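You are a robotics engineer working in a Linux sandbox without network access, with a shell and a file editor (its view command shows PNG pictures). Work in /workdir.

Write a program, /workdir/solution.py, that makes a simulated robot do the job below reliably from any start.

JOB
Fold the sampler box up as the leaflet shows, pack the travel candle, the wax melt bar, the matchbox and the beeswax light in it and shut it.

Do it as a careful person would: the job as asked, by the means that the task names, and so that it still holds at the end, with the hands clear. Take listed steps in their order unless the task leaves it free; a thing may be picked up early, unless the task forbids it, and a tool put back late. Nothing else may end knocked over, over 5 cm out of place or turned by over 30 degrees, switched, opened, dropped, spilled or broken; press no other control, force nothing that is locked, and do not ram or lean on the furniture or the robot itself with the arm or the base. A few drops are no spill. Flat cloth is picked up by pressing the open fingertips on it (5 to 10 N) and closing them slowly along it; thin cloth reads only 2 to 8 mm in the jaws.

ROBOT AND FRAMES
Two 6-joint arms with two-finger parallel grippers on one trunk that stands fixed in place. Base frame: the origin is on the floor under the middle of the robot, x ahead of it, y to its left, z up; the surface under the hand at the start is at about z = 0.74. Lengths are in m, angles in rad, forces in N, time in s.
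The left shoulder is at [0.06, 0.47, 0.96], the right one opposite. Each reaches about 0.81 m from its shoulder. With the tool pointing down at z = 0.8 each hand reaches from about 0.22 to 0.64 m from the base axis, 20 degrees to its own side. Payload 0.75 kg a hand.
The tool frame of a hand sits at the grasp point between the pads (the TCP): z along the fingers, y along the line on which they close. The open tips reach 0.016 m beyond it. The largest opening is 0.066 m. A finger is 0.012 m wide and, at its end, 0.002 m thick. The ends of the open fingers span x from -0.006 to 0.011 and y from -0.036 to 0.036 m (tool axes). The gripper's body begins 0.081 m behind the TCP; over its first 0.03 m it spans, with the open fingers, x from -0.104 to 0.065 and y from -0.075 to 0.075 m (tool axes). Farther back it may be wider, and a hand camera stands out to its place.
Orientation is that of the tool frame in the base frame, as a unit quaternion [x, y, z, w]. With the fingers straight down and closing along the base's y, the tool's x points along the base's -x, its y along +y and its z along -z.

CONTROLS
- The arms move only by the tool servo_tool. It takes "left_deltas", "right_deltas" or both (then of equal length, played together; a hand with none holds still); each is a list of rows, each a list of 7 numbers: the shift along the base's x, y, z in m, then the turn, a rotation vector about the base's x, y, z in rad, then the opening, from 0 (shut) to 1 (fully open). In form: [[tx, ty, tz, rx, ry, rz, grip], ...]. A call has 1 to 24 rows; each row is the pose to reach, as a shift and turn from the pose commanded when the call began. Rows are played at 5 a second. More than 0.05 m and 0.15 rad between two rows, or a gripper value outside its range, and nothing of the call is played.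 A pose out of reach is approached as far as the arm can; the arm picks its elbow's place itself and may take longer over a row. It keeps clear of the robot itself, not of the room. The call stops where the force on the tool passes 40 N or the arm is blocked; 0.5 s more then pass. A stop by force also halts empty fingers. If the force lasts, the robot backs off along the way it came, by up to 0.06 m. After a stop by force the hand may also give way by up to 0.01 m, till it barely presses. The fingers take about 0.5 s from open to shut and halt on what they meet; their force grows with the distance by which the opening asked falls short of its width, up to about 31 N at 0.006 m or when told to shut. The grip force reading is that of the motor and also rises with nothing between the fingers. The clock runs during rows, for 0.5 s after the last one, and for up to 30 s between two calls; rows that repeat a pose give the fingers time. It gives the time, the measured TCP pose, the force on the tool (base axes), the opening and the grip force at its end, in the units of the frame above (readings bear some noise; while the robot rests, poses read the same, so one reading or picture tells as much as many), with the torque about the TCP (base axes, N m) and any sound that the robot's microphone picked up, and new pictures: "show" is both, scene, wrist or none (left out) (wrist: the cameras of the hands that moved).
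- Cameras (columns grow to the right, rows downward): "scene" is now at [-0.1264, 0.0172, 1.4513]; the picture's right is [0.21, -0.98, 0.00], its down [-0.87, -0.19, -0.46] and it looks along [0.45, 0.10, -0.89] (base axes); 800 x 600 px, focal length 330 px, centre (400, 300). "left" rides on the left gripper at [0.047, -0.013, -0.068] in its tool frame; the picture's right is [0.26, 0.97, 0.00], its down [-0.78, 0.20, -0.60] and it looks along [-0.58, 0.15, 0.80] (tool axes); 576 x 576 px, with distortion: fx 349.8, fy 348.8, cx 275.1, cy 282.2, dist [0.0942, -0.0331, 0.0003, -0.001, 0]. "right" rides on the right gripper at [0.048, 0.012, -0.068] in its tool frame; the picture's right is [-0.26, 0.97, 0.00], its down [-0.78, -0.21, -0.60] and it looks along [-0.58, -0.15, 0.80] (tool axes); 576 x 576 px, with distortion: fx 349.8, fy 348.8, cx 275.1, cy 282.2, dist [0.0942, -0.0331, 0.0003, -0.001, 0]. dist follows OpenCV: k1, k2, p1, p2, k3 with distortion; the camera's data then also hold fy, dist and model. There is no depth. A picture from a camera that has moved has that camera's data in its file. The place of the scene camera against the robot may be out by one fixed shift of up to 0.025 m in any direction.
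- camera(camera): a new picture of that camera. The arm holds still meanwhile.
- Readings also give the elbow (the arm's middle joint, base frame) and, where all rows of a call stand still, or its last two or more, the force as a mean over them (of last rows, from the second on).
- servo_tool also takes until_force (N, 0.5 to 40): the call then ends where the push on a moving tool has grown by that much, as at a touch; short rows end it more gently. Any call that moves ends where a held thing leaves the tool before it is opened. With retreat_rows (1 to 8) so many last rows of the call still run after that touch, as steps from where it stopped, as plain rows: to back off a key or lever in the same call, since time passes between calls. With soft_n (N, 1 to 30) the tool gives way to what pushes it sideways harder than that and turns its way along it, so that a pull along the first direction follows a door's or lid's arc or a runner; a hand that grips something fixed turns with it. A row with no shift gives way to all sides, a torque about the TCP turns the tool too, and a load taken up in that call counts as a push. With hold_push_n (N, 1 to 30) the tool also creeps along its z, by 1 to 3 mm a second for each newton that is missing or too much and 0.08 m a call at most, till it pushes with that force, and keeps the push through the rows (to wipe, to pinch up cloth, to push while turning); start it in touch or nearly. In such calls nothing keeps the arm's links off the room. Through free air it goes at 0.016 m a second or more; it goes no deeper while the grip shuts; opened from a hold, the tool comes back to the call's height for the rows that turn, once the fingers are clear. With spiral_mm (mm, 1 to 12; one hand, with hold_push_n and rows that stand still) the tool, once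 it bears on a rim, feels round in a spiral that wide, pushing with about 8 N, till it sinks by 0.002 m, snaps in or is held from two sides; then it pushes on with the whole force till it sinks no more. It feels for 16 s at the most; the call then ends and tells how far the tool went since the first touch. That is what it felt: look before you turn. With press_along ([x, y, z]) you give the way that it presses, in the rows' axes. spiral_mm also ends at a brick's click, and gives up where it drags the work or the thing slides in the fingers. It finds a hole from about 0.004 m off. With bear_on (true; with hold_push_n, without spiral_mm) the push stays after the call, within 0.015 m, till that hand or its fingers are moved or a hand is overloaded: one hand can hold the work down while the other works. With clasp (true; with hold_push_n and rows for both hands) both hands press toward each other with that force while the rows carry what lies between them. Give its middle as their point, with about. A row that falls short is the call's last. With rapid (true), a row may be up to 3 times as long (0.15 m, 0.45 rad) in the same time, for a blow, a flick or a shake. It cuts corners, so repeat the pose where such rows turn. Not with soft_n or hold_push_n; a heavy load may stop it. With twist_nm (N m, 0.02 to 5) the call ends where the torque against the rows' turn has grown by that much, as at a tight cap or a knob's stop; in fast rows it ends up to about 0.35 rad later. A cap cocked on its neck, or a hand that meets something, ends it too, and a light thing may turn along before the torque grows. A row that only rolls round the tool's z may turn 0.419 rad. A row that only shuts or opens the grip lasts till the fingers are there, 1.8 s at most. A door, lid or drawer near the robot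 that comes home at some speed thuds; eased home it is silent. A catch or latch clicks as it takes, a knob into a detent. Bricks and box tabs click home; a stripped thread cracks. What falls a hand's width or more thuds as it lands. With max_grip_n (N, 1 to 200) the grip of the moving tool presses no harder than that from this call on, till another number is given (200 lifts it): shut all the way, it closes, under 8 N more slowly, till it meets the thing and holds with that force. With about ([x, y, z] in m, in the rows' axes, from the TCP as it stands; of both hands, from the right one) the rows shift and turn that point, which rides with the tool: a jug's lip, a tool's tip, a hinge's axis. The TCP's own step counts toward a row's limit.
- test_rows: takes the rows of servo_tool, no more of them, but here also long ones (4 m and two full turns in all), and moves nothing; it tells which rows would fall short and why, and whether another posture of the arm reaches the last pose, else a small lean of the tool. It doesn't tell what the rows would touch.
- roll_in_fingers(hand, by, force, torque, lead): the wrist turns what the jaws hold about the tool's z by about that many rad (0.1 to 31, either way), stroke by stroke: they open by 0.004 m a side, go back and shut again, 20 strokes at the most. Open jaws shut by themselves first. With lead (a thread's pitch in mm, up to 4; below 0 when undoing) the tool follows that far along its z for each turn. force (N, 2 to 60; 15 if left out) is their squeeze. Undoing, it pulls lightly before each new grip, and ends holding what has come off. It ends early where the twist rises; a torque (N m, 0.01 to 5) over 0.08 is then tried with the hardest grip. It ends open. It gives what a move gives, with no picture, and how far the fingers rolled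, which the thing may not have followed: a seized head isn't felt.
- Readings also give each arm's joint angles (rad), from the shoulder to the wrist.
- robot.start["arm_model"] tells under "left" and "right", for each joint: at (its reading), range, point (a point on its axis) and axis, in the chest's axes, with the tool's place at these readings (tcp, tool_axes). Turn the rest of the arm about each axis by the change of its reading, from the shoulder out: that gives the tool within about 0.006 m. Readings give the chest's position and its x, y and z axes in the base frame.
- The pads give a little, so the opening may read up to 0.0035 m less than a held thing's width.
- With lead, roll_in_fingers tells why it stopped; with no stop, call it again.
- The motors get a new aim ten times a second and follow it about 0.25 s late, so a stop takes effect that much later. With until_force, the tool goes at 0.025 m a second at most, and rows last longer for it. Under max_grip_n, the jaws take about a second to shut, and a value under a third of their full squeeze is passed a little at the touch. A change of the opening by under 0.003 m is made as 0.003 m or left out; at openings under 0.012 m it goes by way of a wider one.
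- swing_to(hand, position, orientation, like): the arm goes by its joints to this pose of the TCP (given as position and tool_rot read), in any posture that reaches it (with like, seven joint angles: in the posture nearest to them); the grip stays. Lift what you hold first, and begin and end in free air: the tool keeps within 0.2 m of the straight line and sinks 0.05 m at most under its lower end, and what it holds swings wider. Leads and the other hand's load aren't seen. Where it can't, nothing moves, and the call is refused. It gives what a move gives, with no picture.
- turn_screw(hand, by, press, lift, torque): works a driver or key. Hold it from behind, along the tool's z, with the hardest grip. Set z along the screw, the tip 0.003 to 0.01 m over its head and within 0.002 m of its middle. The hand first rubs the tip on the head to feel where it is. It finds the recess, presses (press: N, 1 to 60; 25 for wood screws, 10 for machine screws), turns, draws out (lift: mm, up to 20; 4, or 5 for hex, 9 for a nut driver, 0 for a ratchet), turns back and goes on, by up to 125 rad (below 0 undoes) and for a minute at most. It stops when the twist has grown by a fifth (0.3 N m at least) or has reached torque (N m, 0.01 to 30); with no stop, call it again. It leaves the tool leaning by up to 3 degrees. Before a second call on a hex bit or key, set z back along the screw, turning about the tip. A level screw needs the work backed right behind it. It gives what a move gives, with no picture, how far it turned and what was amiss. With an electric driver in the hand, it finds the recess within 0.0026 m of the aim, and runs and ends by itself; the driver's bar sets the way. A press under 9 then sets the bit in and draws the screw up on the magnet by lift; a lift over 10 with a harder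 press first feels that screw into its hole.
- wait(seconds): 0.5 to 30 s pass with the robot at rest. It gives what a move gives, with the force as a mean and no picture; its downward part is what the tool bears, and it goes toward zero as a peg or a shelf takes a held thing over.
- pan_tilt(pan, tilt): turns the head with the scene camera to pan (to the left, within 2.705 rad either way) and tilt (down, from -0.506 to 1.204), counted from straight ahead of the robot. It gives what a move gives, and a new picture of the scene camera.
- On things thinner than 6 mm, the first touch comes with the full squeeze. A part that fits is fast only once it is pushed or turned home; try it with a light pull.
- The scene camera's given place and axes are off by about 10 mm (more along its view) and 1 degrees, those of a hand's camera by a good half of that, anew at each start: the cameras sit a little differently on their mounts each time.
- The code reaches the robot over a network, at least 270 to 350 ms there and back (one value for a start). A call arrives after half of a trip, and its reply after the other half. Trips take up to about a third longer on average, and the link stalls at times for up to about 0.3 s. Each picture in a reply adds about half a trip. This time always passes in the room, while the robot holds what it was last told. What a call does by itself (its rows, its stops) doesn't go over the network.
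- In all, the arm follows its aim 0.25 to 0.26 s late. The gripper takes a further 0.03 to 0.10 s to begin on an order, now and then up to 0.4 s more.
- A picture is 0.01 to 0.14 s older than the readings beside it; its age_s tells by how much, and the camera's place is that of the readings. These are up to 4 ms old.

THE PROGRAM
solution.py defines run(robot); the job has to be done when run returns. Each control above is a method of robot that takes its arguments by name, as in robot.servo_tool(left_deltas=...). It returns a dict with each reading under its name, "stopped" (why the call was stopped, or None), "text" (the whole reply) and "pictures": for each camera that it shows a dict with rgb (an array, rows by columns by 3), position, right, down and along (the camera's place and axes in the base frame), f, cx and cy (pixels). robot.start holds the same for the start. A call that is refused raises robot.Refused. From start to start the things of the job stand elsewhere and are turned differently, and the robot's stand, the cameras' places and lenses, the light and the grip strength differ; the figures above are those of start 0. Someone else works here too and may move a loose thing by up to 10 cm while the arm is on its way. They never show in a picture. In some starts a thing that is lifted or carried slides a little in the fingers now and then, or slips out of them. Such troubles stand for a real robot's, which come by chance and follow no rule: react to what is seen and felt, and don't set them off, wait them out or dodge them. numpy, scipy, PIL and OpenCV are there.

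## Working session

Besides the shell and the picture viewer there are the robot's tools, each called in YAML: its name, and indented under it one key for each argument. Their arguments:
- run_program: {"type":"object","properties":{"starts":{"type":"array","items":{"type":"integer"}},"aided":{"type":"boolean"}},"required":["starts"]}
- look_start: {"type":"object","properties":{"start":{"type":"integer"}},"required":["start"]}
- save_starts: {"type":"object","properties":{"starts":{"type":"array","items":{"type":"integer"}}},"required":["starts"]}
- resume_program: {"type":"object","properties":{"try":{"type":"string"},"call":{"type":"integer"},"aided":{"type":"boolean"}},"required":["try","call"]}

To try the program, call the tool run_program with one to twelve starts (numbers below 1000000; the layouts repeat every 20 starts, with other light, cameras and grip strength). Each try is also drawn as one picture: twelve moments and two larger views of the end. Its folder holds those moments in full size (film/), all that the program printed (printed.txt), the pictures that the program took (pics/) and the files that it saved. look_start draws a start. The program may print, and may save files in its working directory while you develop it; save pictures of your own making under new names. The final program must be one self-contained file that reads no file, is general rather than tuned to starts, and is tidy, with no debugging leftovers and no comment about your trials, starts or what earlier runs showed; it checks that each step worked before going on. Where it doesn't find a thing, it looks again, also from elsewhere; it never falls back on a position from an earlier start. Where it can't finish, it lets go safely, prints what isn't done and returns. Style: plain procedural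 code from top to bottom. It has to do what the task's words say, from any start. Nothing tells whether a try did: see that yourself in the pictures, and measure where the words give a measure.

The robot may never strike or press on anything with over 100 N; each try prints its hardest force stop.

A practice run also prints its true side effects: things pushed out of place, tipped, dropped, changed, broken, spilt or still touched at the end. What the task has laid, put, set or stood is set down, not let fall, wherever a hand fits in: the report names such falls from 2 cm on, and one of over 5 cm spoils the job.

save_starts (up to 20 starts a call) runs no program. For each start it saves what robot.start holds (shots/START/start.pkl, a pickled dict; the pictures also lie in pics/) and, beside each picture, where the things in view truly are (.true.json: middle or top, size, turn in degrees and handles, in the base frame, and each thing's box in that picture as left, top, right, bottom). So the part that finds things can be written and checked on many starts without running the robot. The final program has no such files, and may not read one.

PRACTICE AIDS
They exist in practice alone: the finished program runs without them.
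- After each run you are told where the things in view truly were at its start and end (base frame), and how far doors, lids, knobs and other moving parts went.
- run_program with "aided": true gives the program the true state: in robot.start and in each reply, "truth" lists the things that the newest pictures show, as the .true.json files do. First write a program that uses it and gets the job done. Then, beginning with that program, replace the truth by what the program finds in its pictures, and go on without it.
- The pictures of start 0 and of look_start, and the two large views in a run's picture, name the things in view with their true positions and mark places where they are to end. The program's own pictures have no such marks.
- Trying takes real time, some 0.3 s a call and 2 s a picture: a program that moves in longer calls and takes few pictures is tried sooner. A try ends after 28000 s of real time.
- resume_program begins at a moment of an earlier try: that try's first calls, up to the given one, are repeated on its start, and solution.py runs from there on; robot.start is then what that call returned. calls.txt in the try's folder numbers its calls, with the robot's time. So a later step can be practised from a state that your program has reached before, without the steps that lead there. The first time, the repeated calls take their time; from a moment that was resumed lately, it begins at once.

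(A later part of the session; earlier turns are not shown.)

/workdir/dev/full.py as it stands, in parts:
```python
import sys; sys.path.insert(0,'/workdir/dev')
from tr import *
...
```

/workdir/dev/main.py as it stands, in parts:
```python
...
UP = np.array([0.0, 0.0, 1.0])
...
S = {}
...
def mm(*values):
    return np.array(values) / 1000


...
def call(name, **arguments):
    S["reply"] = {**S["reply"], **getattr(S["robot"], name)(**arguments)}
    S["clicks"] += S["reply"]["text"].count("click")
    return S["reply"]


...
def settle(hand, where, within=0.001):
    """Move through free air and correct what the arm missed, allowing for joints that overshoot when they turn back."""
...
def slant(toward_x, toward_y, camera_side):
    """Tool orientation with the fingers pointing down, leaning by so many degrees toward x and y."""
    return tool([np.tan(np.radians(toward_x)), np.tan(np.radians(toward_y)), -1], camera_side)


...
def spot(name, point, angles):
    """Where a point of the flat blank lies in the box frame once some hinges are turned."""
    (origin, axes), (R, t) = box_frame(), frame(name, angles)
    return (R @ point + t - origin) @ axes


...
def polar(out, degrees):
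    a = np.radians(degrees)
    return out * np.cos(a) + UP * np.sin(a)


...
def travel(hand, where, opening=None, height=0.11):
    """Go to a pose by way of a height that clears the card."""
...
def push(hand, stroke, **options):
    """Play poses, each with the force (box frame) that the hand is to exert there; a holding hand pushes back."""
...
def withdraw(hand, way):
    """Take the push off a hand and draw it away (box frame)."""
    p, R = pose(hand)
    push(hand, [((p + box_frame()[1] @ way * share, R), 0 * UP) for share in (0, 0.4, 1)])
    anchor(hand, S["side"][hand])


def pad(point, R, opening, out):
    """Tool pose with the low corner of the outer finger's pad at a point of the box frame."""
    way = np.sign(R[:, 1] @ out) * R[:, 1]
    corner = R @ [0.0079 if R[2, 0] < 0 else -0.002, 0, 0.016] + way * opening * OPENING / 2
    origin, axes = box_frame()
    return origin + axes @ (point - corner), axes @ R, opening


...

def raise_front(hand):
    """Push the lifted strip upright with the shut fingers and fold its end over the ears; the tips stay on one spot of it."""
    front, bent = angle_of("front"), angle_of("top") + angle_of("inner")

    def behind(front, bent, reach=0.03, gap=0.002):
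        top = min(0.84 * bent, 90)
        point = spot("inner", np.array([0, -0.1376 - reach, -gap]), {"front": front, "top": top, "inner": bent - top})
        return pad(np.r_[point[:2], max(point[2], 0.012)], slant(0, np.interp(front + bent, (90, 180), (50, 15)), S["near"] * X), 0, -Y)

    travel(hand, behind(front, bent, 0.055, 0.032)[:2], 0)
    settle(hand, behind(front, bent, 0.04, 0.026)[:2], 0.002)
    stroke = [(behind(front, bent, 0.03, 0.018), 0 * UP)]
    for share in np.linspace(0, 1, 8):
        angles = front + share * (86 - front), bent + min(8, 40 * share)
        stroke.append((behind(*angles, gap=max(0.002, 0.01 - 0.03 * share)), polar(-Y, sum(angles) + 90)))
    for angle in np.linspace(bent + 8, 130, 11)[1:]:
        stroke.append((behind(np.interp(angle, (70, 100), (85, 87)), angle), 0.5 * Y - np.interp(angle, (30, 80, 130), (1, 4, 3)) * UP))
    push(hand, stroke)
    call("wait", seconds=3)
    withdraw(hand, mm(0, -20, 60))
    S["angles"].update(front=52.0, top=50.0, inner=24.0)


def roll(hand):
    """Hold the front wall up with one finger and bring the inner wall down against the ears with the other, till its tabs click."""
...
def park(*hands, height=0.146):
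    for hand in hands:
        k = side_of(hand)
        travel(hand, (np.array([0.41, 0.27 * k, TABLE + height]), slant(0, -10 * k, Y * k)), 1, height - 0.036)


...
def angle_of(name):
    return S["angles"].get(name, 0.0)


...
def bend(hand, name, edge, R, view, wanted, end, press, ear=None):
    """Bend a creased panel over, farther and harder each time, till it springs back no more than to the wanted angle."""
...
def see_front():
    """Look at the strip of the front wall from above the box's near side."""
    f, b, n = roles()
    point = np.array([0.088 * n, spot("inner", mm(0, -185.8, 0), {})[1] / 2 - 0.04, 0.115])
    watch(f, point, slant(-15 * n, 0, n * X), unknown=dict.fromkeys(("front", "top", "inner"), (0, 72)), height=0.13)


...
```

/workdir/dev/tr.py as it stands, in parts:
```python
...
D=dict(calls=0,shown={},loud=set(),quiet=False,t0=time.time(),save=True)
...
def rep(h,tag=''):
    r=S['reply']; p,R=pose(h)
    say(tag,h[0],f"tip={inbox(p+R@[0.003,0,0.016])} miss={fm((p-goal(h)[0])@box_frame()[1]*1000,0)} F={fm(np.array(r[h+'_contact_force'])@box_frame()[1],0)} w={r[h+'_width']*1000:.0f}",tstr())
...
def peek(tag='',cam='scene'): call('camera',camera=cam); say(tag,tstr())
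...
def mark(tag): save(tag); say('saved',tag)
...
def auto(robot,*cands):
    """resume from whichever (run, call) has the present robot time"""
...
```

View /workdir/pics/m.png

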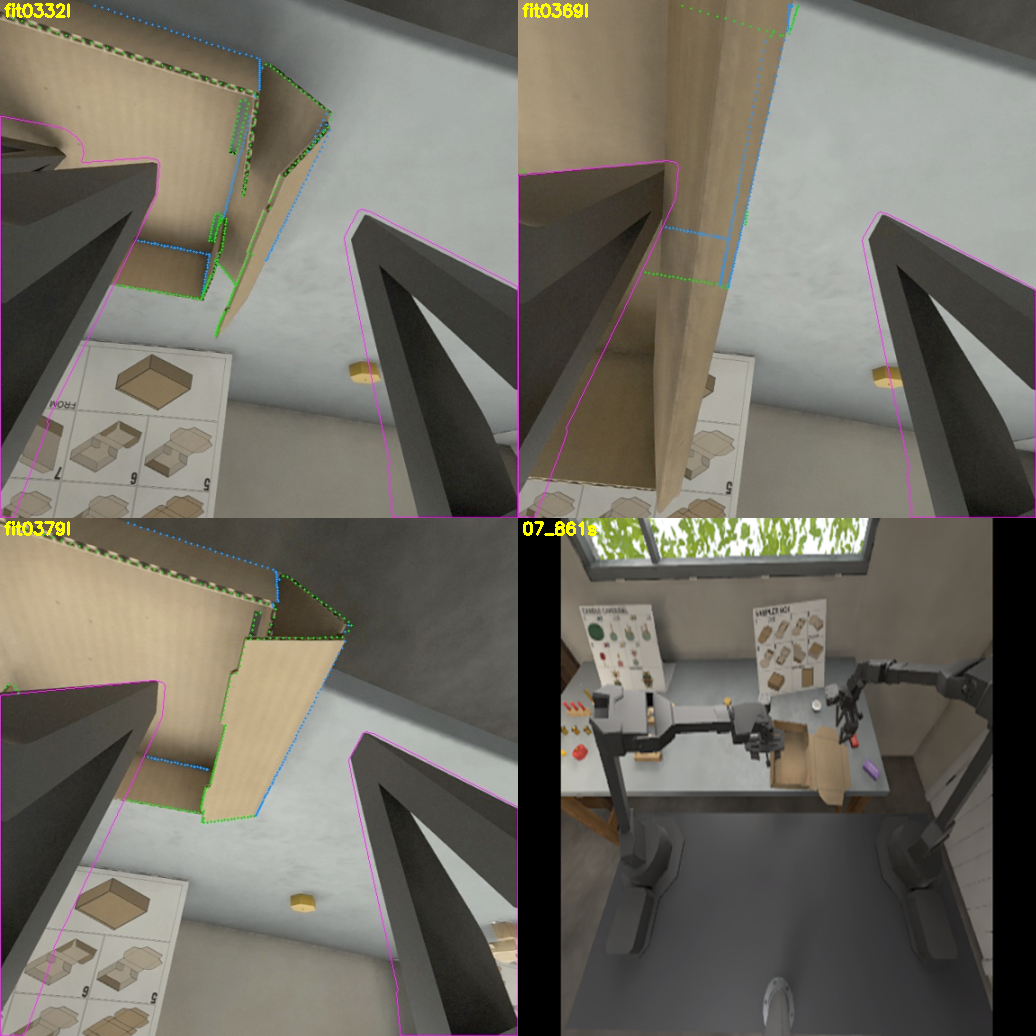

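```bash
cd /workdir; sed -n '/^def see_front(/,/^def roll_front/p' dev/main.py; grep -n "front=4[0-9]/\|front=5[0-9]/" runs/118_start20/trace.txt | head -3 | cut -c1-200; sed -n '40,52p' runs/118_start20/trace.txt | cut -c1-200
cat > solution.py <<'E'
import sys; sys.path.insert(0,'/workdir/dev')
from tr import *
def raise_front(hand, near=0.014):
    front, bent = angle_of("front"), angle_of("top") + angle_of("inner")

    def behind(front, bent, reach=0.03, gap=0.002):
        top = min(0.84 * bent, 90)
        point = spot("inner", np.array([0, -0.1376 - reach, -gap]), {"front": front, "top": top, "inner": bent - top})
        return pad(np.r_[point[:2], max(point[2], 0.012)], slant(0, np.interp(front + bent, (90, 180), (50, 15)), S["near"] * X), 0, -Y)

    travel(hand, behind(front, bent, 0.055, 0.032)[:2], 0)
    settle(hand, behind(front, bent, 0.04, 0.026)[:2], 0.002)
    stroke = [(behind(front, bent, 0.03, 0.018), 0 * UP)]
    for share in np.linspace(0, 1, 8):
        angles = front + share * (84 - front), bent + min(5, 40 * share)
        stroke.append((behind(*angles, np.interp(share, (0.4, 1), (0.03, near)), max(0.002, 0.01 - 0.03 * share)), polar(-Y, sum(angles) + 90)))
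    for angle in np.linspace(bent + 5, 120, 12):
        stroke.append((behind(np.interp(angle, (30, 100), (85, 87)), angle, near), np.interp(angle, (20, 80), (2, 5)) * polar(-Y, 177 + min(angle, 85)) - 2 * UP))
    M.push(hand, stroke)
    M.call("wait", seconds=3)
    peek('held'); rep(hand,'end')
    withdraw(hand, mm(0, -20, 60))
    S["angles"].update(front=52.0, top=50.0, inner=24.0)
@guarded
def run(robot):
    run,c,f,b,n=auto(robot,('118_start35',261),('118_start29',325))
    D.update(print=True,loud={'raise_front'},chunk=4,camera='scene')
    raise_front(f)
    see_front()
E
python -c "import ast;ast.parse(open('solution.py').read())"
```

```text
def see_front():
    """Look at the strip of the front wall from above the box's near side."""
    f, b, n = roles()
    point = np.array([0.088 * n, spot("inner", mm(0, -185.8, 0), {})[1] / 2 - 0.04, 0.115])
    watch(f, point, slant(-15 * n, 0, n * X), unknown=dict.fromkeys(("front", "top", "inner"), (0, 72)), height=0.13)


def roll_front():
47:#361 look l 0.93 r=(0 -0 -0) d=(0 -1 -2) front=47/48 top=43/34 inner=28/36  
51:#394 look l 0.93 r=(0 0 0) d=(1 -10 1) front=50/52 top=50/40 inner=61/70 T: box=(403 -17 0 179)  !fear+=90/83
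54:#410 look l 0.91 r=(0 -0 1) d=(1 -1 0) front=49/51 top=47/40 inner=64/70  
#297 look r 0.96 r=(0 -0 0) d=(-1 -2 -0) bear+=-10/-10 bear-=-10/-10 T: box=(409 -24 1 180) 
#310 look r 0.97 r=(-0 -0 1) d=(6 -0 0) bear+=80/80 T: box=(405 -23 1 179) 
#321 look r 0.97 r=(0 0 0) d=(1 -0 -0) bear-=87/87  
#324 == lock_front t=664 real=842
#337 look l 0.95 r=(0 0 0) d=(0 -0 2) front=0/0 top=0/-0 inner=0  
#344 look l 0.94 r=(0 -0 -0) d=(1 1 3) front=0/0 top=2/6 inner=7/2  
#352 look l 0.94 r=(0 -0 0) d=(-0 1 2) front=26/26 top=11/8 inner=3/4 T: box=(403 -26 0 179) 
#361 look l 0.93 r=(0 -0 -0) d=(0 -1 -2) front=47/48 top=43/34 inner=28/36  
#370 STOP stopped in row 3 (left hand): the held thing left the tool; the comman
#382 STOP stopped in row 5 (left hand): the held thing left the tool; the comman
#384 STOP stopped in row 3 (left hand): the held thing left the tool; the comman
#394 look l 0.93 r=(0 0 0) d=(1 -10 1) front=50/52 top=50/40 inner=61/70 T: box=(403 -17 0 179)  !fear+=90/83
#394 lock front: the front wall has sprung open
```

resume_program:
  try: "118_start35"
  call: 261
  aided: true

```text
start 35: the program ran to its end; ended at 619 s after 19 calls; force stops 0; side effects: sampler is still touched; picture: runs/119_start35/film.png
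truly, at the start (base frame, m): sampler box middle [0.408, 0.037, 0.741], turned 152.0 degrees; travel candle middle [0.416, -0.317, 0.75], turned -103.0 degrees; sampler box inside top [0.407, 0.035, 0.743], turned 152.0 degrees; wax melt bar middle [0.55, -0.437, 0.749], turned 115.0 degrees; matchbox middle [0.443, -0.412, 0.748], turned 134.0 degrees; beeswax light middle [0.338, 0.329, 0.749], turned 41.0 degrees; sampler box right side middle [0.31, 0.089, 0.741], turned to 0.0 degrees (shut 90.0, open 0.0); sampler box back wall middle [0.358, -0.057, 0.741], turned to -0.0 degrees (shut 90.0, open 0.0); sampler box right back ear middle [0.26, -0.005, 0.741], turned to 0.0 degrees (shut 90.0, open 0.0); sampler box front wall middle [0.458, 0.131, 0.741], turned to -0.0 degrees (shut 90.0, open 0.0); sampler box right front ear middle [0.36, 0.184, 0.741], turned to -0.0 degrees (shut 90.0, open 0.0); sampler box left side middle [0.506, -0.015, 0.741], turned to 0.0 degrees (shut 90.0, open 0.0); sampler box left back ear middle [0.456, -0.109, 0.741], turned to 0.0 degrees (shut 90.0, open 0.0); sampler box wall top middle [0.471, 0.155, 0.741], turned to -0.0 degrees (shut 90.0, open 0.0); sampler box lid middle [0.311, -0.146, 0.741], turned to 0.0 degrees (shut 90.0, open 0.0); sampler box right lid wing middle [0.22, -0.102, 0.741], turned to 0.0 degrees (shut 90.0, open 0.0)
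truly, at the end (base frame, m): sampler box middle [0.402, -0.022, 0.741], turned -180.0 degrees; travel candle middle [0.346, -0.412, 0.75], turned -122.0 degrees; sampler box inside top [0.402, -0.024, 0.743], turned -180.0 degrees; wax melt bar middle [0.55, -0.437, 0.749], turned 115.0 degrees; matchbox middle [0.443, -0.412, 0.748], turned 134.0 degrees; beeswax light middle [0.338, 0.329, 0.749], turned 41.0 degrees; sampler box back wall middle [0.403, -0.128, 0.742], turned to 0.2 degrees (shut 90.0, open 0.0); sampler box right back ear middle [0.332, -0.105, 0.774], turned to 80.8 degrees (shut 90.0, open 0.0); sampler box right front ear middle [0.333, 0.057, 0.775], turned to 87.7 degrees (shut 90.0, open 0.0); sampler box left side middle [0.498, -0.021, 0.764], turned to 68.5 degrees (shut 90.0, open 0.0); sampler box inner wall middle [0.401, 0.082, 0.815], turned to 2.1 degrees (shut 90.0, open 0.0); sampler box right side middle [0.306, -0.022, 0.764], turned to 68.4 degrees (shut 90.0, open 0.0); sampler box wall top middle [0.401, 0.084, 0.788], turned to 31.7 degrees (shut 90.0, open 0.0); sampler box front wall middle [0.401, 0.072, 0.763], turned to 60.3 degrees (shut 90.0, open 0.0); sampler box left front ear middle [0.47, 0.058, 0.775], turned to 87.6 degrees (shut 90.0, open 0.0); sampler box lid middle [0.403, -0.229, 0.742], turned to -0.2 degrees (shut 90.0, open 0.0)
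truly, parts that move: sampler box right side turns from 90 (shut) to 0 (open) degrees: 0 at the start, 0 to 144.3 on the way, 68.4 at the end; sampler box back wall turns from 90 (shut) to 0 (open) degrees: -0 at the start, -1.2 to 0.5 on the way, 0.2 at the end; sampler box right back ear turns from 90 (shut) to 0 (open) degrees: 0 at the start, -22.2 to 140.3 on the way, 80.8 at the end; sampler box front wall turns from 90 (shut) to 0 (open) degrees: -0 at the start, -0.7 to 104.7 on the way, 60.3 at the end; sampler box right front ear turns from 90 (shut) to 0 (open) degrees: -0 at the start, -22.2 to 148.6 on the way, 87.7 at the end; sampler box left side turns from 90 (shut) to 0 (open) degrees: 0 at the start, 0 to 147.3 on the way, 68.5 at the end; sampler box left back ear turns from 90 (shut) to 0 (open) degrees: 0 at the start, -29.4 to 151.6 on the way, 87.4 at the end; sampler box wall top turns from 90 (shut) to 0 (open) degrees: -0 at the start, -0.3 to 57.8 on the way, 31.7 at the end
#265 raise_front l tip=(6 -138 64) miss=(1 -1 -3) F=(-0 -2 -4) w=0 T:front=44 top=12 inner=3 side+=82 fear+=82 bear+=81 side-=85 fear-=87 bear-=87 box=(402 -22 0 -180)
#267 raise_front l tip=(6 -96 74) miss=(-0 -2 -1) F=(4 -7 2) w=0 T:front=75 top=16 inner=4 side+=80 fear+=86
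#269 raise_front l tip=(9 -79 66) miss=(-2 -3 -0) F=(5 -8 3) w=0 T:front=91 fear+=92 fear-=93
#271 raise_front l tip=(8 -68 61) miss=(-3 1 9) F=(5 -9 10) w=0 T:front=100 top=26 inner=7 side+=76 fear+=145 side-=72 fear-=133
#273 raise_front l tip=(8 -60 54) miss=(-2 7 16) F=(5 -6 15) w=0 T:front=104 top=56 side+=71 fear+=148 fear-=144
#275 raise_front l tip=(8 -59 54) miss=(-2 9 18) F=(1 -1 20) w=0 T:top=58 inner=5 side-=69 fear-=148
#277 held T:side+=69
#277 end l tip=(8 -59 54) miss=(-2 9 18) F=(-0 -1 18) w=0 
#280 look l 0.79 r=(0 -0 -0) d=(1 -0 -2) front=60/60 top=30/32 inner=5/2 T:fear+=88 fear-=88 12s !side+=81/68 !side-=80/68
#280 saved z
```

```bash
cd /workdir; cat > solution.py <<'E'
import sys; sys.path.insert(0,'/workdir/dev')
from tr import *
def crease_top(hand, d=0.006):
    front, top = angle_of("front"), angle_of("top")

    def on(front, top, gap=0.0):
        point = spot("inner", np.array([0, -0.1376 - d, -gap]), {"front": front, "top": top})
        return pad(point, slant(0, np.interp(front + top, (80, 150), (40, 15)), S["near"] * X), 0, -Y)

    travel(hand, on(front, top, 0.025)[:2], 0)
    settle(hand, on(front, top, 0.008)[:2], 0.002)
    stroke = [(on(front + k * (86 - front), top), k * (Y - 2 * UP)) for k in np.linspace(0, 1, 8)]
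    stroke += [(on(86, top + k * (92 - top)), Y - (2 + 9 * k) * UP) for k in np.linspace(0, 1, 9)[1:]]
    M.push(hand, stroke)
    M.call("wait", seconds=3)
    peek('held'); rep(hand,'end')
    withdraw(hand, mm(0, -20, 60))
@guarded
def run(robot):
    run,c,f,b,n=auto(robot,('118_start35',261),('118_start29',325))
    D.update(print=True,loud={'crease_top'},chunk=4,camera='scene')
    raise_front(f)
    see_front()
    crease_top(f)
    see_front()
    mark('a')
    roll(f); park(b)
    see_front()
E
```

```text
(no output)
```

resume_program:
  try: "118_start35"
  call: 261
  aided: true

```text
start 35: the program ran to its end; ended at 719 s after 55 calls; force stops 0; side effects: none; picture: runs/120_start35/film.png
truly, at the start (base frame, m): sampler box middle [0.408, 0.037, 0.741], turned 152.0 degrees; travel candle middle [0.416, -0.317, 0.75], turned -103.0 degrees; sampler box inside top [0.407, 0.035, 0.743], turned 152.0 degrees; wax melt bar middle [0.55, -0.437, 0.749], turned 115.0 degrees; matchbox middle [0.443, -0.412, 0.748], turned 134.0 degrees; beeswax light middle [0.338, 0.329, 0.749], turned 41.0 degrees; sampler box right side middle [0.31, 0.089, 0.741], turned to 0.0 degrees (shut 90.0, open 0.0); sampler box back wall middle [0.358, -0.057, 0.741], turned to -0.0 degrees (shut 90.0, open 0.0); sampler box right back ear middle [0.26, -0.005, 0.741], turned to 0.0 degrees (shut 90.0, open 0.0); sampler box front wall middle [0.458, 0.131, 0.741], turned to -0.0 degrees (shut 90.0, open 0.0); sampler box right front ear middle [0.36, 0.184, 0.741], turned to -0.0 degrees (shut 90.0, open 0.0); sampler box left side middle [0.506, -0.015, 0.741], turned to 0.0 degrees (shut 90.0, open 0.0); sampler box left back ear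 middle [0.456, -0.109, 0.741], turned to 0.0 degrees (shut 90.0, open 0.0); sampler box wall top middle [0.471, 0.155, 0.741], turned to -0.0 degrees (shut 90.0, open 0.0); sampler box lid middle [0.311, -0.146, 0.741], turned to 0.0 degrees (shut 90.0, open 0.0); sampler box right lid wing middle [0.22, -0.102, 0.741], turned to 0.0 degrees (shut 90.0, open 0.0)
truly, at the end (base frame, m): sampler box middle [0.4, -0.012, 0.742], turned -180.0 degrees; travel candle middle [0.346, -0.412, 0.75], turned -122.0 degrees; sampler box inside top [0.4, -0.014, 0.743], turned -180.0 degrees; wax melt bar middle [0.55, -0.437, 0.749], turned 115.0 degrees; matchbox middle [0.443, -0.412, 0.748], turned 134.0 degrees; beeswax light middle [0.338, 0.329, 0.749], turned 41.0 degrees; sampler box right front ear middle [0.34, 0.07, 0.769], turned to 82.5 degrees (shut 90.0, open 0.0); sampler box inner wall middle [0.4, 0.078, 0.797], turned to 71.4 degrees (shut 90.0, open 0.0); sampler box right side middle [0.311, -0.012, 0.766], turned to 83.6 degrees (shut 90.0, open 0.0); sampler box wall top middle [0.4, 0.1, 0.784], turned to 33.1 degrees (shut 90.0, open 0.0); sampler box front wall middle [0.4, 0.085, 0.761], turned to 52.4 degrees (shut 90.0, open 0.0); sampler box lid flap middle [0.402, -0.316, 0.742], turned to 0.7 degrees (shut 90.0, open 0.0); sampler box lid middle [0.401, -0.219, 0.741], turned to 0.0 degrees (shut 90.0, open 0.0); sampler box left lid wing middle [0.502, -0.222, 0.742], turned to 0.3 degrees (shut 90.0, open 0.0); sampler box left front ear middle [0.46, 0.068, 0.768], turned to 87.1 degrees (shut 90.0, open 0.0); sampler box right lid wing middle [0.301, -0.223, 0.742], turned to 0.7 degrees (shut 90.0, open 0.0)
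truly, parts that move: sampler box right side turns from 90 (shut) to 0 (open) degrees: 0 at the start, 0 to 88.5 on the way, 83.6 at the end; sampler box back wall turns from 90 (shut) to 0 (open) degrees: -0 at the start, -5.5 to 0.2 on the way, -0 at the end; sampler box right back ear turns from 90 (shut) to 0 (open) degrees: 0 at the start, 0 to 80.8 on the way, 79.9 at the end; sampler box front wall turns from 90 (shut) to 0 (open) degrees: -0 at the start, -0 to 91.3 on the way, 52.4 at the end; sampler box right front ear turns from 90 (shut) to 0 (open) degrees: -0 at the start, -0 to 97.7 on the way, 82.5 at the end; sampler box left side turns from 90 (shut) to 0 (open) degrees: 0 at the start, 0 to 88.5 on the way, 85.2 at the end; sampler box left back ear turns from 90 (shut) to 0 (open) degrees: 0 at the start, 0 to 0 on the way, 0 at the end; sampler box wall top turns from 90 (shut) to 0 (open) degrees: -0 at the start, -0 to 60.6 on the way, 33.1 at the end
#268 look l 0.92 r=(1 -0 -0) d=(0 -0 -0) front=49/49 top=13/22 inner=58/50 T:side+=84 fear+=82 bear+=81 side-=85 fear-=87 box=(402 -22 0 -180) 
#272 crease_top l tip=(6 -101 57) miss=(-1 -0 1) F=(6 -6 4) w=0 T:front=63 top=24 fear+=84
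#274 crease_top l tip=(6 -79 60) miss=(-2 -0 2) F=(5 -7 4) w=0 T:front=85 side+=82 fear+=89 fear-=89
#276 crease_top l tip=(5 -73 56) miss=(-5 4 12) F=(4 -4 10) w=0 T:front=89 top=39 inner=65 fear+=92
#278 crease_top l tip=(6 -71 55) miss=(-7 10 27) F=(-2 2 22) w=0 T:front=91 top=41 inner=68 fear+=94 fear-=93
#280 held T:front=86 top=43 inner=84 side+=84 fear+=89 fear-=89
#280 end l tip=(5 -71 54) miss=(-7 10 26) F=(-2 1 20) w=0 
#283 look l 0.93 r=(0 -0 0) d=(-1 -1 -2) front=50/51 top=34/22 inner=39/50 T:fear+=82 fear-=87 
#283 saved a
#297 STOP stopped in row 5 (left hand): the held thing left the tool; the comman
#304 STOP stopped in row 5 (left hand): the held thing left the tool; the comman
#306 STOP stopped in row 3 (left hand): the held thing left the tool; the comman
#316 look l 0.92 r=(-0 0 0) d=(2 -9 -2) front=48/52 top=58/33 inner=50/71 T: box=(400 -12 1 -180)  !fear+=90/82
#316 saved z
```

```bash
cd /workdir; sed -n '1,25p' dev/main.py; sed -n '/^def scene_view/,/^def make_edges/p' dev/main.py | sed -n '12,60p'; sed -n '/^def fold(/,/^def hidden/p' dev/main.py; grep -n "^[A-Z_, ]* = " dev/main.py | cut -c1-190 | sed -n '12,60p'
```

```text
import re
from itertools import product

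import numpy as np
import cv2
from scipy.optimize import least_squares
from scipy.spatial.transform import Rotation

HANDS = ("left", "right")
TABLE = 0.74
OPENING = 0.0659
DOWN = np.diag([-1.0, 1.0, -1.0])
UP = np.array([0.0, 0.0, 1.0])
JOINTS = [0, 1, 3, 4, 5, 6]
STIFFNESS = np.array([80.0, 220.0, 220.0, 15.0, 80.0, 12.0])
OVERSHOOT = np.array([0.0015, 0.0005, 0.0045, 0.0025, 0.0035, 0.002])
S = {}


class Failed(Exception):
    """A step could not be done."""


# ---------------------------------------------------------------- geometry

SIDE_X, WALL_Y, EAR_Y, WALL_TOP, LID_Y, FLAP_Y, WING_X = 0.0864, 0.0815, 0.0782, 0.1308, 0.1306, 0.2835, 0.0821
SIDE_HEIGHT, WALL_WIDTH = 0.0496, 0.0068


def make_panels():
    """Each panel's parent, hinge point, hinge axis and outline in the flat blank (parents first)."""
    def mirrored(half):
        return half + [(-x, y) for x, y in half[::-1]]

    panels = {
        "bottom": (None, (0, 0), (1, 0), mirrored([(86.4, -81.5), (86.4, 81.5)])),
        "front": ("bottom", (0, -81.5), (-1, 0), mirrored([(88.2, -130.8), (88.2, -85.5), (86.4, -81.5)])),
        "top": ("front", (0, -130.8), (-1, 0), mirrored([(86, -137.6), (88.2, -130.8)])),
        "inner": ("top", (0, -137.6), (-1, 0), mirrored([(30.1, -185.8), (32.1, -188.8), (63.3, -188.8), (65.3, -185.8),
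                                                       (81.2, -185.8), (84.2, -137.6)])),
        "back": ("bottom", (0, 81.5), (1, 0), mirrored([(86.7, 81.5), (86.7, 130.6)])),
        "lid": ("back", (0, 130.6), (1, 0), mirrored([(82.1, 130.6), (82.1, 283.5)])),
        "flap": ("lid", (0, 283.5), (1, 0), mirrored([(77.8, 283.5), (65.7, 324.9)])),
    }
    for s in (1, -1):
        for name, parent, point, axis, outline in (
                ("side", "bottom", (86.4, 0), (0, -s), [(86.4, -78.2), (136, -78.2), (136, 78.2), (86.4, 78.2)]),
                ("front ear", ("side", s), (0, -78.2), (-1, 0), [(90.1, -139.4), (123.9, -139.4), (134.1, -119.4), (134.1, -78.2), (90.1, -78.2)]),
                ("back ear", ("side", s), (0, 78.2), (1, 0), [(90.1, 78.2), (134.1, 78.2), (134.1, 114.6), (124, 134.5), (90.1, 134.5)]),
                ("wing", "lid", (82.1, 0), (0, -s), [(82.1, 136), (90, 138.2), (96, 141.9), (106.8, 152.7), (115.8, 166.9), (123.3, 182.2),
                                                     (123.3, 261.3), (82.1, 277.8)])):
            panels[name, s] = (parent, (s * point[0], point[1]), axis, [(s * x, y) for x, y in outline][::s])
    return {name: dict(parent=parent, point=np.r_[np.array(point) / 1000, CARD / 2], axis=np.r_[axis, 0.0], outline=np.array(outline) / 1000)
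            for name, (parent, point, axis, outline) in panels.items()}


PANELS = make_panels()
NAMES = list(PANELS)
EARS = list(product(("front ear", "back ear"), (1, -1)))
LOCKED = {"front": 89.4, "top": 84.0, "inner": 95.5, ("side", 1): 89.0, ("side", -1): 89.0, ("front ear", 1): 89.6, ("front ear", -1): 89.6}

BACK_UP = {"back": 89.5, ("back ear", 1): 89.5, ("back ear", -1): 89.5}


def make_edges():
def fold(angles):
    """Rotation and shift of every panel from the flat blank into the base frame."""
    origin, axes = box_frame()
    frames = {None: (axes, origin)}
    for name, panel in PANELS.items():
        R, t = frames[panel["parent"]]
        step = rot(panel["axis"] * np.radians(angles.get(name, 0.0)))
        frames[name] = (R @ step, t + R @ (panel["point"] - step @ panel["point"]))
    return np.array([frames[name][0] for name in NAMES]), np.array([frames[name][1] for name in NAMES])


def hidden(eye, points, own, frames):
364:FINGER = [block((-2, 7.9, 0, 2.1, 16), (-26, 22, 5, 28, -50)), block((-24, 24, 4, 25, -44), (-30, 30, 4, 25, -56)),
366:PALM = [block((-26, 26, -76, 76, -81), (-26, 26, -76, 76, -108)), block((-48, 28, -28, 28, -92), (-48, 28, -28, 28, -200)),
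454:    R = view["R"] @ given_R.T
472:CARD = 0.0028
473:SIDE_X, WALL_Y, EAR_Y, WALL_TOP, LID_Y, FLAP_Y, WING_X = 0.0864, 0.0815, 0.0782, 0.1308, 0.1306, 0.2835, 0.0821
474:SIDE_HEIGHT, WALL_WIDTH = 0.0496, 0.0068
504:PANELS = make_panels()
505:NAMES = list(PANELS)
506:EARS = list(product(("front ear", "back ear"), (1, -1)))
507:LOCKED = {"front": 89.4, "top": 84.0, "inner": 95.5, ("side", 1): 89.0, ("side", -1): 89.0, ("front ear", 1): 89.6, ("front ear", -1): 89.6}
509:BACK_UP = {"back": 89.5, ("back ear", 1): 89.5, ("back ear", -1): 89.5}
529:EDGES = make_edges()
604:LOOSE, TIGHT = (0.06, 0.06, 0.08, 0.025, 0.025, 0.012), (0.01, 0.01, 0.04, 0.01, 0.01, 0.004)
748:ITEMS = {
843:MAP_CENTRE, MAP_HALF, MAP_STEP = np.array([0.5, 0.0]), 170, 0.004
873:X, Y = np.array([1.0, 0.0, 0.0]), np.array([0.0, 1.0, 0.0])
936:        R = upright(unit(a[1][:, 2] + k * (b[1][:, 2] - a[1][:, 2]))) @ rot((first + k * (last - first) - np.pi) * UP) @ DOWN
1192:    R = turn(R[:, 1], tilt) @ R
1241:    R = slant(0, -55, Y)
1250:SLOTS = {"wax melt bar": (0.031, -0.031), "matchbox": (-0.042, 0.033), "travel candle": (-0.042, -0.024), "beeswax light": (0.040, 0.029)}
1251:GRASP_Z, CARRY_Z = 0.021, 0.081
1318:            R = level @ turn(Y, tilt) @ turn(X, sideways)
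1425:    R = rot(change * UP) @ R
1445:HEAD_TILT, TRIES, AJAR = 1.0, 4, 156.0
1447:SIDES_AT, FRONT_AT, WINGS_AT, PACKING_AT = (0.407, 0.086), (0.412, -0.025), (0.405, 0.135), (0.39, 0.0)
1793:    R = lean(-90, 42)
1902:STEPS = [("finding the blank and the things", find_blank),
```

```bash
cd /workdir; cat > solution.py <<'E'
import sys; sys.path.insert(0,'/workdir/dev')
from tr import *
def raise_front(hand):
    """Push the lifted strip upright and fold its end over the ears; one fingertip bears on the ridge so that the narrow top takes the bend."""
    front, bent = angle_of("front"), angle_of("top") + angle_of("inner")

    def behind(front, bent, reach=0.03, gap=0.002, opening=0.0):
        top = min(0.84 * bent, 90)
        point = spot("inner", np.array([0, -0.1376 - reach, -gap]), {"front": front, "top": top, "inner": bent - top})
        R = slant(0, np.interp(front + bent, (90, 130, 160, 190), (50, 40, 20, -10)), S["near"] * X)
        return pad(np.r_[point[:2], max(point[2], 0.012)], R, opening, Y)

    travel(hand, behind(front, bent, 0.055, 0.032)[:2], 0)
    settle(hand, behind(front, bent, 0.04, 0.026)[:2], 0.002)
    stroke = [(behind(front, bent, 0.03, 0.018), 0 * UP)]
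    for share in np.linspace(0, 1, 8):
        angles = front + share * (86 - front), bent + min(8, 40 * share)
        stroke.append((behind(*angles, 0.03, max(0.002, 0.01 - 0.03 * share), np.interp(share, (0.4, 0.7), (0, 0.39))), polar(-Y, sum(angles) + 90)))
    for angle in np.linspace(bent + 8, 104, 13)[1:]:
        where = behind(np.interp(angle, (70, 100), (85, 86)), angle, 0.03, np.interp(angle, (30, 70), (0.002, 0)), 0.39)
        stroke.append((where, 0.5 * Y - np.interp(angle, (30, 55, 85), (1, 3, 11)) * UP))
    M.push(hand, stroke)
    M.call("wait", seconds=3)
    peek('held'); rep(hand,'end')
    withdraw(hand, mm(0, -20, 60))
    S["angles"].update(front=52.0, top=50.0, inner=14.0)
@guarded
def run(robot):
    run,c,f,b,n=auto(robot,('118_start35',261),('118_start29',325))
    D.update(print=True,loud={'raise_front'},chunk=3,camera='scene')
    raise_front(f)
    see_front()
    roll(f); park(b)
    see_front()
E
```

```text
(no output)
```

resume_program:
  try: "118_start35"
  call: 261
  aided: true

```text
start 35: the program ran to its end; ended at 669 s after 40 calls; force stops 0; side effects: none; picture: runs/121_start35/film.png
truly, at the start (base frame, m): sampler box middle [0.408, 0.037, 0.741], turned 152.0 degrees; travel candle middle [0.416, -0.317, 0.75], turned -103.0 degrees; sampler box inside top [0.407, 0.035, 0.743], turned 152.0 degrees; wax melt bar middle [0.55, -0.437, 0.749], turned 115.0 degrees; matchbox middle [0.443, -0.412, 0.748], turned 134.0 degrees; beeswax light middle [0.338, 0.329, 0.749], turned 41.0 degrees; sampler box right side middle [0.31, 0.089, 0.741], turned to 0.0 degrees (shut 90.0, open 0.0); sampler box back wall middle [0.358, -0.057, 0.741], turned to -0.0 degrees (shut 90.0, open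 0.0); sampler box right back ear middle [0.26, -0.005, 0.741], turned to 0.0 degrees (shut 90.0, open 0.0); sampler box front wall middle [0.458, 0.131, 0.741], turned to -0.0 degrees (shut 90.0, open 0.0); sampler box right front ear middle [0.36, 0.184, 0.741], turned to -0.0 degrees (shut 90.0, open 0.0); sampler box left side middle [0.506, -0.015, 0.741], turned to 0.0 degrees (shut 90.0, open 0.0); sampler box left back ear middle [0.456, -0.109, 0.741], turned to 0.0 degrees (shut 90.0, open 0.0); sampler box wall top middle [0.471, 0.155, 0.741], turned to -0.0 degrees (shut 90.0, open 0.0); sampler box lid middle [0.311, -0.146, 0.741], turned to 0.0 degrees (shut 90.0, open 0.0); sampler box right lid wing middle [0.22, -0.102, 0.741], turned to 0.0 degrees (shut 90.0, open 0.0)
truly, at the end (base frame, m): sampler box middle [0.4, -0.017, 0.742], turned -180.0 degrees; travel candle middle [0.346, -0.412, 0.75], turned -122.0 degrees; sampler box inside top [0.4, -0.019, 0.743], turned -180.0 degrees; wax melt bar middle [0.55, -0.437, 0.749], turned 115.0 degrees; matchbox middle [0.443, -0.412, 0.748], turned 134.0 degrees; beeswax light middle [0.338, 0.329, 0.749], turned 41.0 degrees; sampler box right front ear middle [0.342, 0.062, 0.767], turned to 89.6 degrees (shut 90.0, open 0.0); sampler box wall top middle [0.4, 0.062, 0.791], turned to 80.2 degrees (shut 90.0, open 0.0); sampler box right side middle [0.313, -0.017, 0.766], turned to 88.8 degrees (shut 90.0, open 0.0); sampler box inner wall middle [0.4, 0.058, 0.768], turned to 98.8 degrees (shut 90.0, open 0.0); sampler box front wall middle [0.4, 0.065, 0.766], turned to 89.5 degrees (shut 90.0, open 0.0); sampler box lid middle [0.4, -0.224, 0.741], turned to 0.0 degrees (shut 90.0, open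 0.0); sampler box lid flap middle [0.4, -0.321, 0.742], turned to 0.2 degrees (shut 90.0, open 0.0); sampler box left lid wing middle [0.501, -0.227, 0.742], turned to 0.2 degrees (shut 90.0, open 0.0); sampler box left front ear middle [0.458, 0.062, 0.767], turned to 89.6 degrees (shut 90.0, open 0.0); sampler box right lid wing middle [0.299, -0.227, 0.742], turned to 0.7 degrees (shut 90.0, open 0.0)
truly, parts that move: sampler box right side turns from 90 (shut) to 0 (open) degrees: 0 at the start, 0 to 89.3 on the way, 88.8 at the end; sampler box back wall turns from 90 (shut) to 0 (open) degrees: -0 at the start, -1.4 to 0.2 on the way, -0 at the end; sampler box right back ear turns from 90 (shut) to 0 (open) degrees: 0 at the start, 0 to 80.8 on the way, 80.1 at the end; sampler box front wall turns from 90 (shut) to 0 (open) degrees: -0 at the start, -0 to 91.7 on the way, 89.5 at the end; sampler box right front ear turns from 90 (shut) to 0 (open) degrees: -0 at the start, -0 to 101.5 on the way, 89.6 at the end; sampler box left side turns from 90 (shut) to 0 (open) degrees: 0 at the start, 0 to 89.3 on the way, 88.8 at the end; sampler box left back ear turns from 90 (shut) to 0 (open) degrees: 0 at the start, 0 to 0 on the way, 0 at the end; sampler box wall top turns from 90 (shut) to 0 (open) degrees: -0 at the start, -0 to 92.4 on the way, 80.2 at the end
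#266 raise_front l tip=(5 -147 56) miss=(-1 1 -0) F=(1 -1 -4) w=0 T:front=38 top=11 inner=2 side+=82 fear+=82 bear+=81 side-=85 fear-=87 box=(402 -22 0 -180)
#268 raise_front l tip=(5 -119 73) miss=(-1 -1 -2) F=(5 -5 1) w=15 T:front=62 top=16 inner=4 fear+=83
#270 raise_front l tip=(3 -86 81) miss=(-3 -1 3) F=(5 -6 3) w=26 T:front=87 side+=80 fear+=89 fear-=89
#272 raise_front l tip=(3 -78 73) miss=(-4 -0 3) F=(4 -5 4) w=26 T:front=91 top=22 inner=8 fear+=93 fear-=91
#274 raise_front l tip=(3 -69 68) miss=(-5 2 11) F=(4 -5 6) w=26 T:top=37 inner=13 fear+=96 fear-=101
#276 raise_front l tip=(3 -65 57) miss=(-8 5 18) F=(2 -4 11) w=26 T:top=64 side+=84 fear+=98 fear-=96
#278 raise_front l tip=(4 -64 51) miss=(-10 -1 20) F=(7 -15 16) w=26 T:top=73 inner=28 side+=87 side-=87
#280 held T:top=79 inner=21
#280 end l tip=(4 -64 51) miss=(-10 -1 20) F=(5 -13 16) w=26 
#283 look l 0.91 r=(0 -0 -0) d=(0 -0 -3) front=49/52 top=24/44 inner=38/11 T:side+=84 fear+=83 side-=85 fear-=87 
#295 heard: click, click
#301 look l 0.84 r=(-0 0 1) d=(1 -6 2) front=88/90 top=87/80 inner=94/99 T:side+=89 fear+=90 box=(400 -17 1 -180) 
#301 saved z
```

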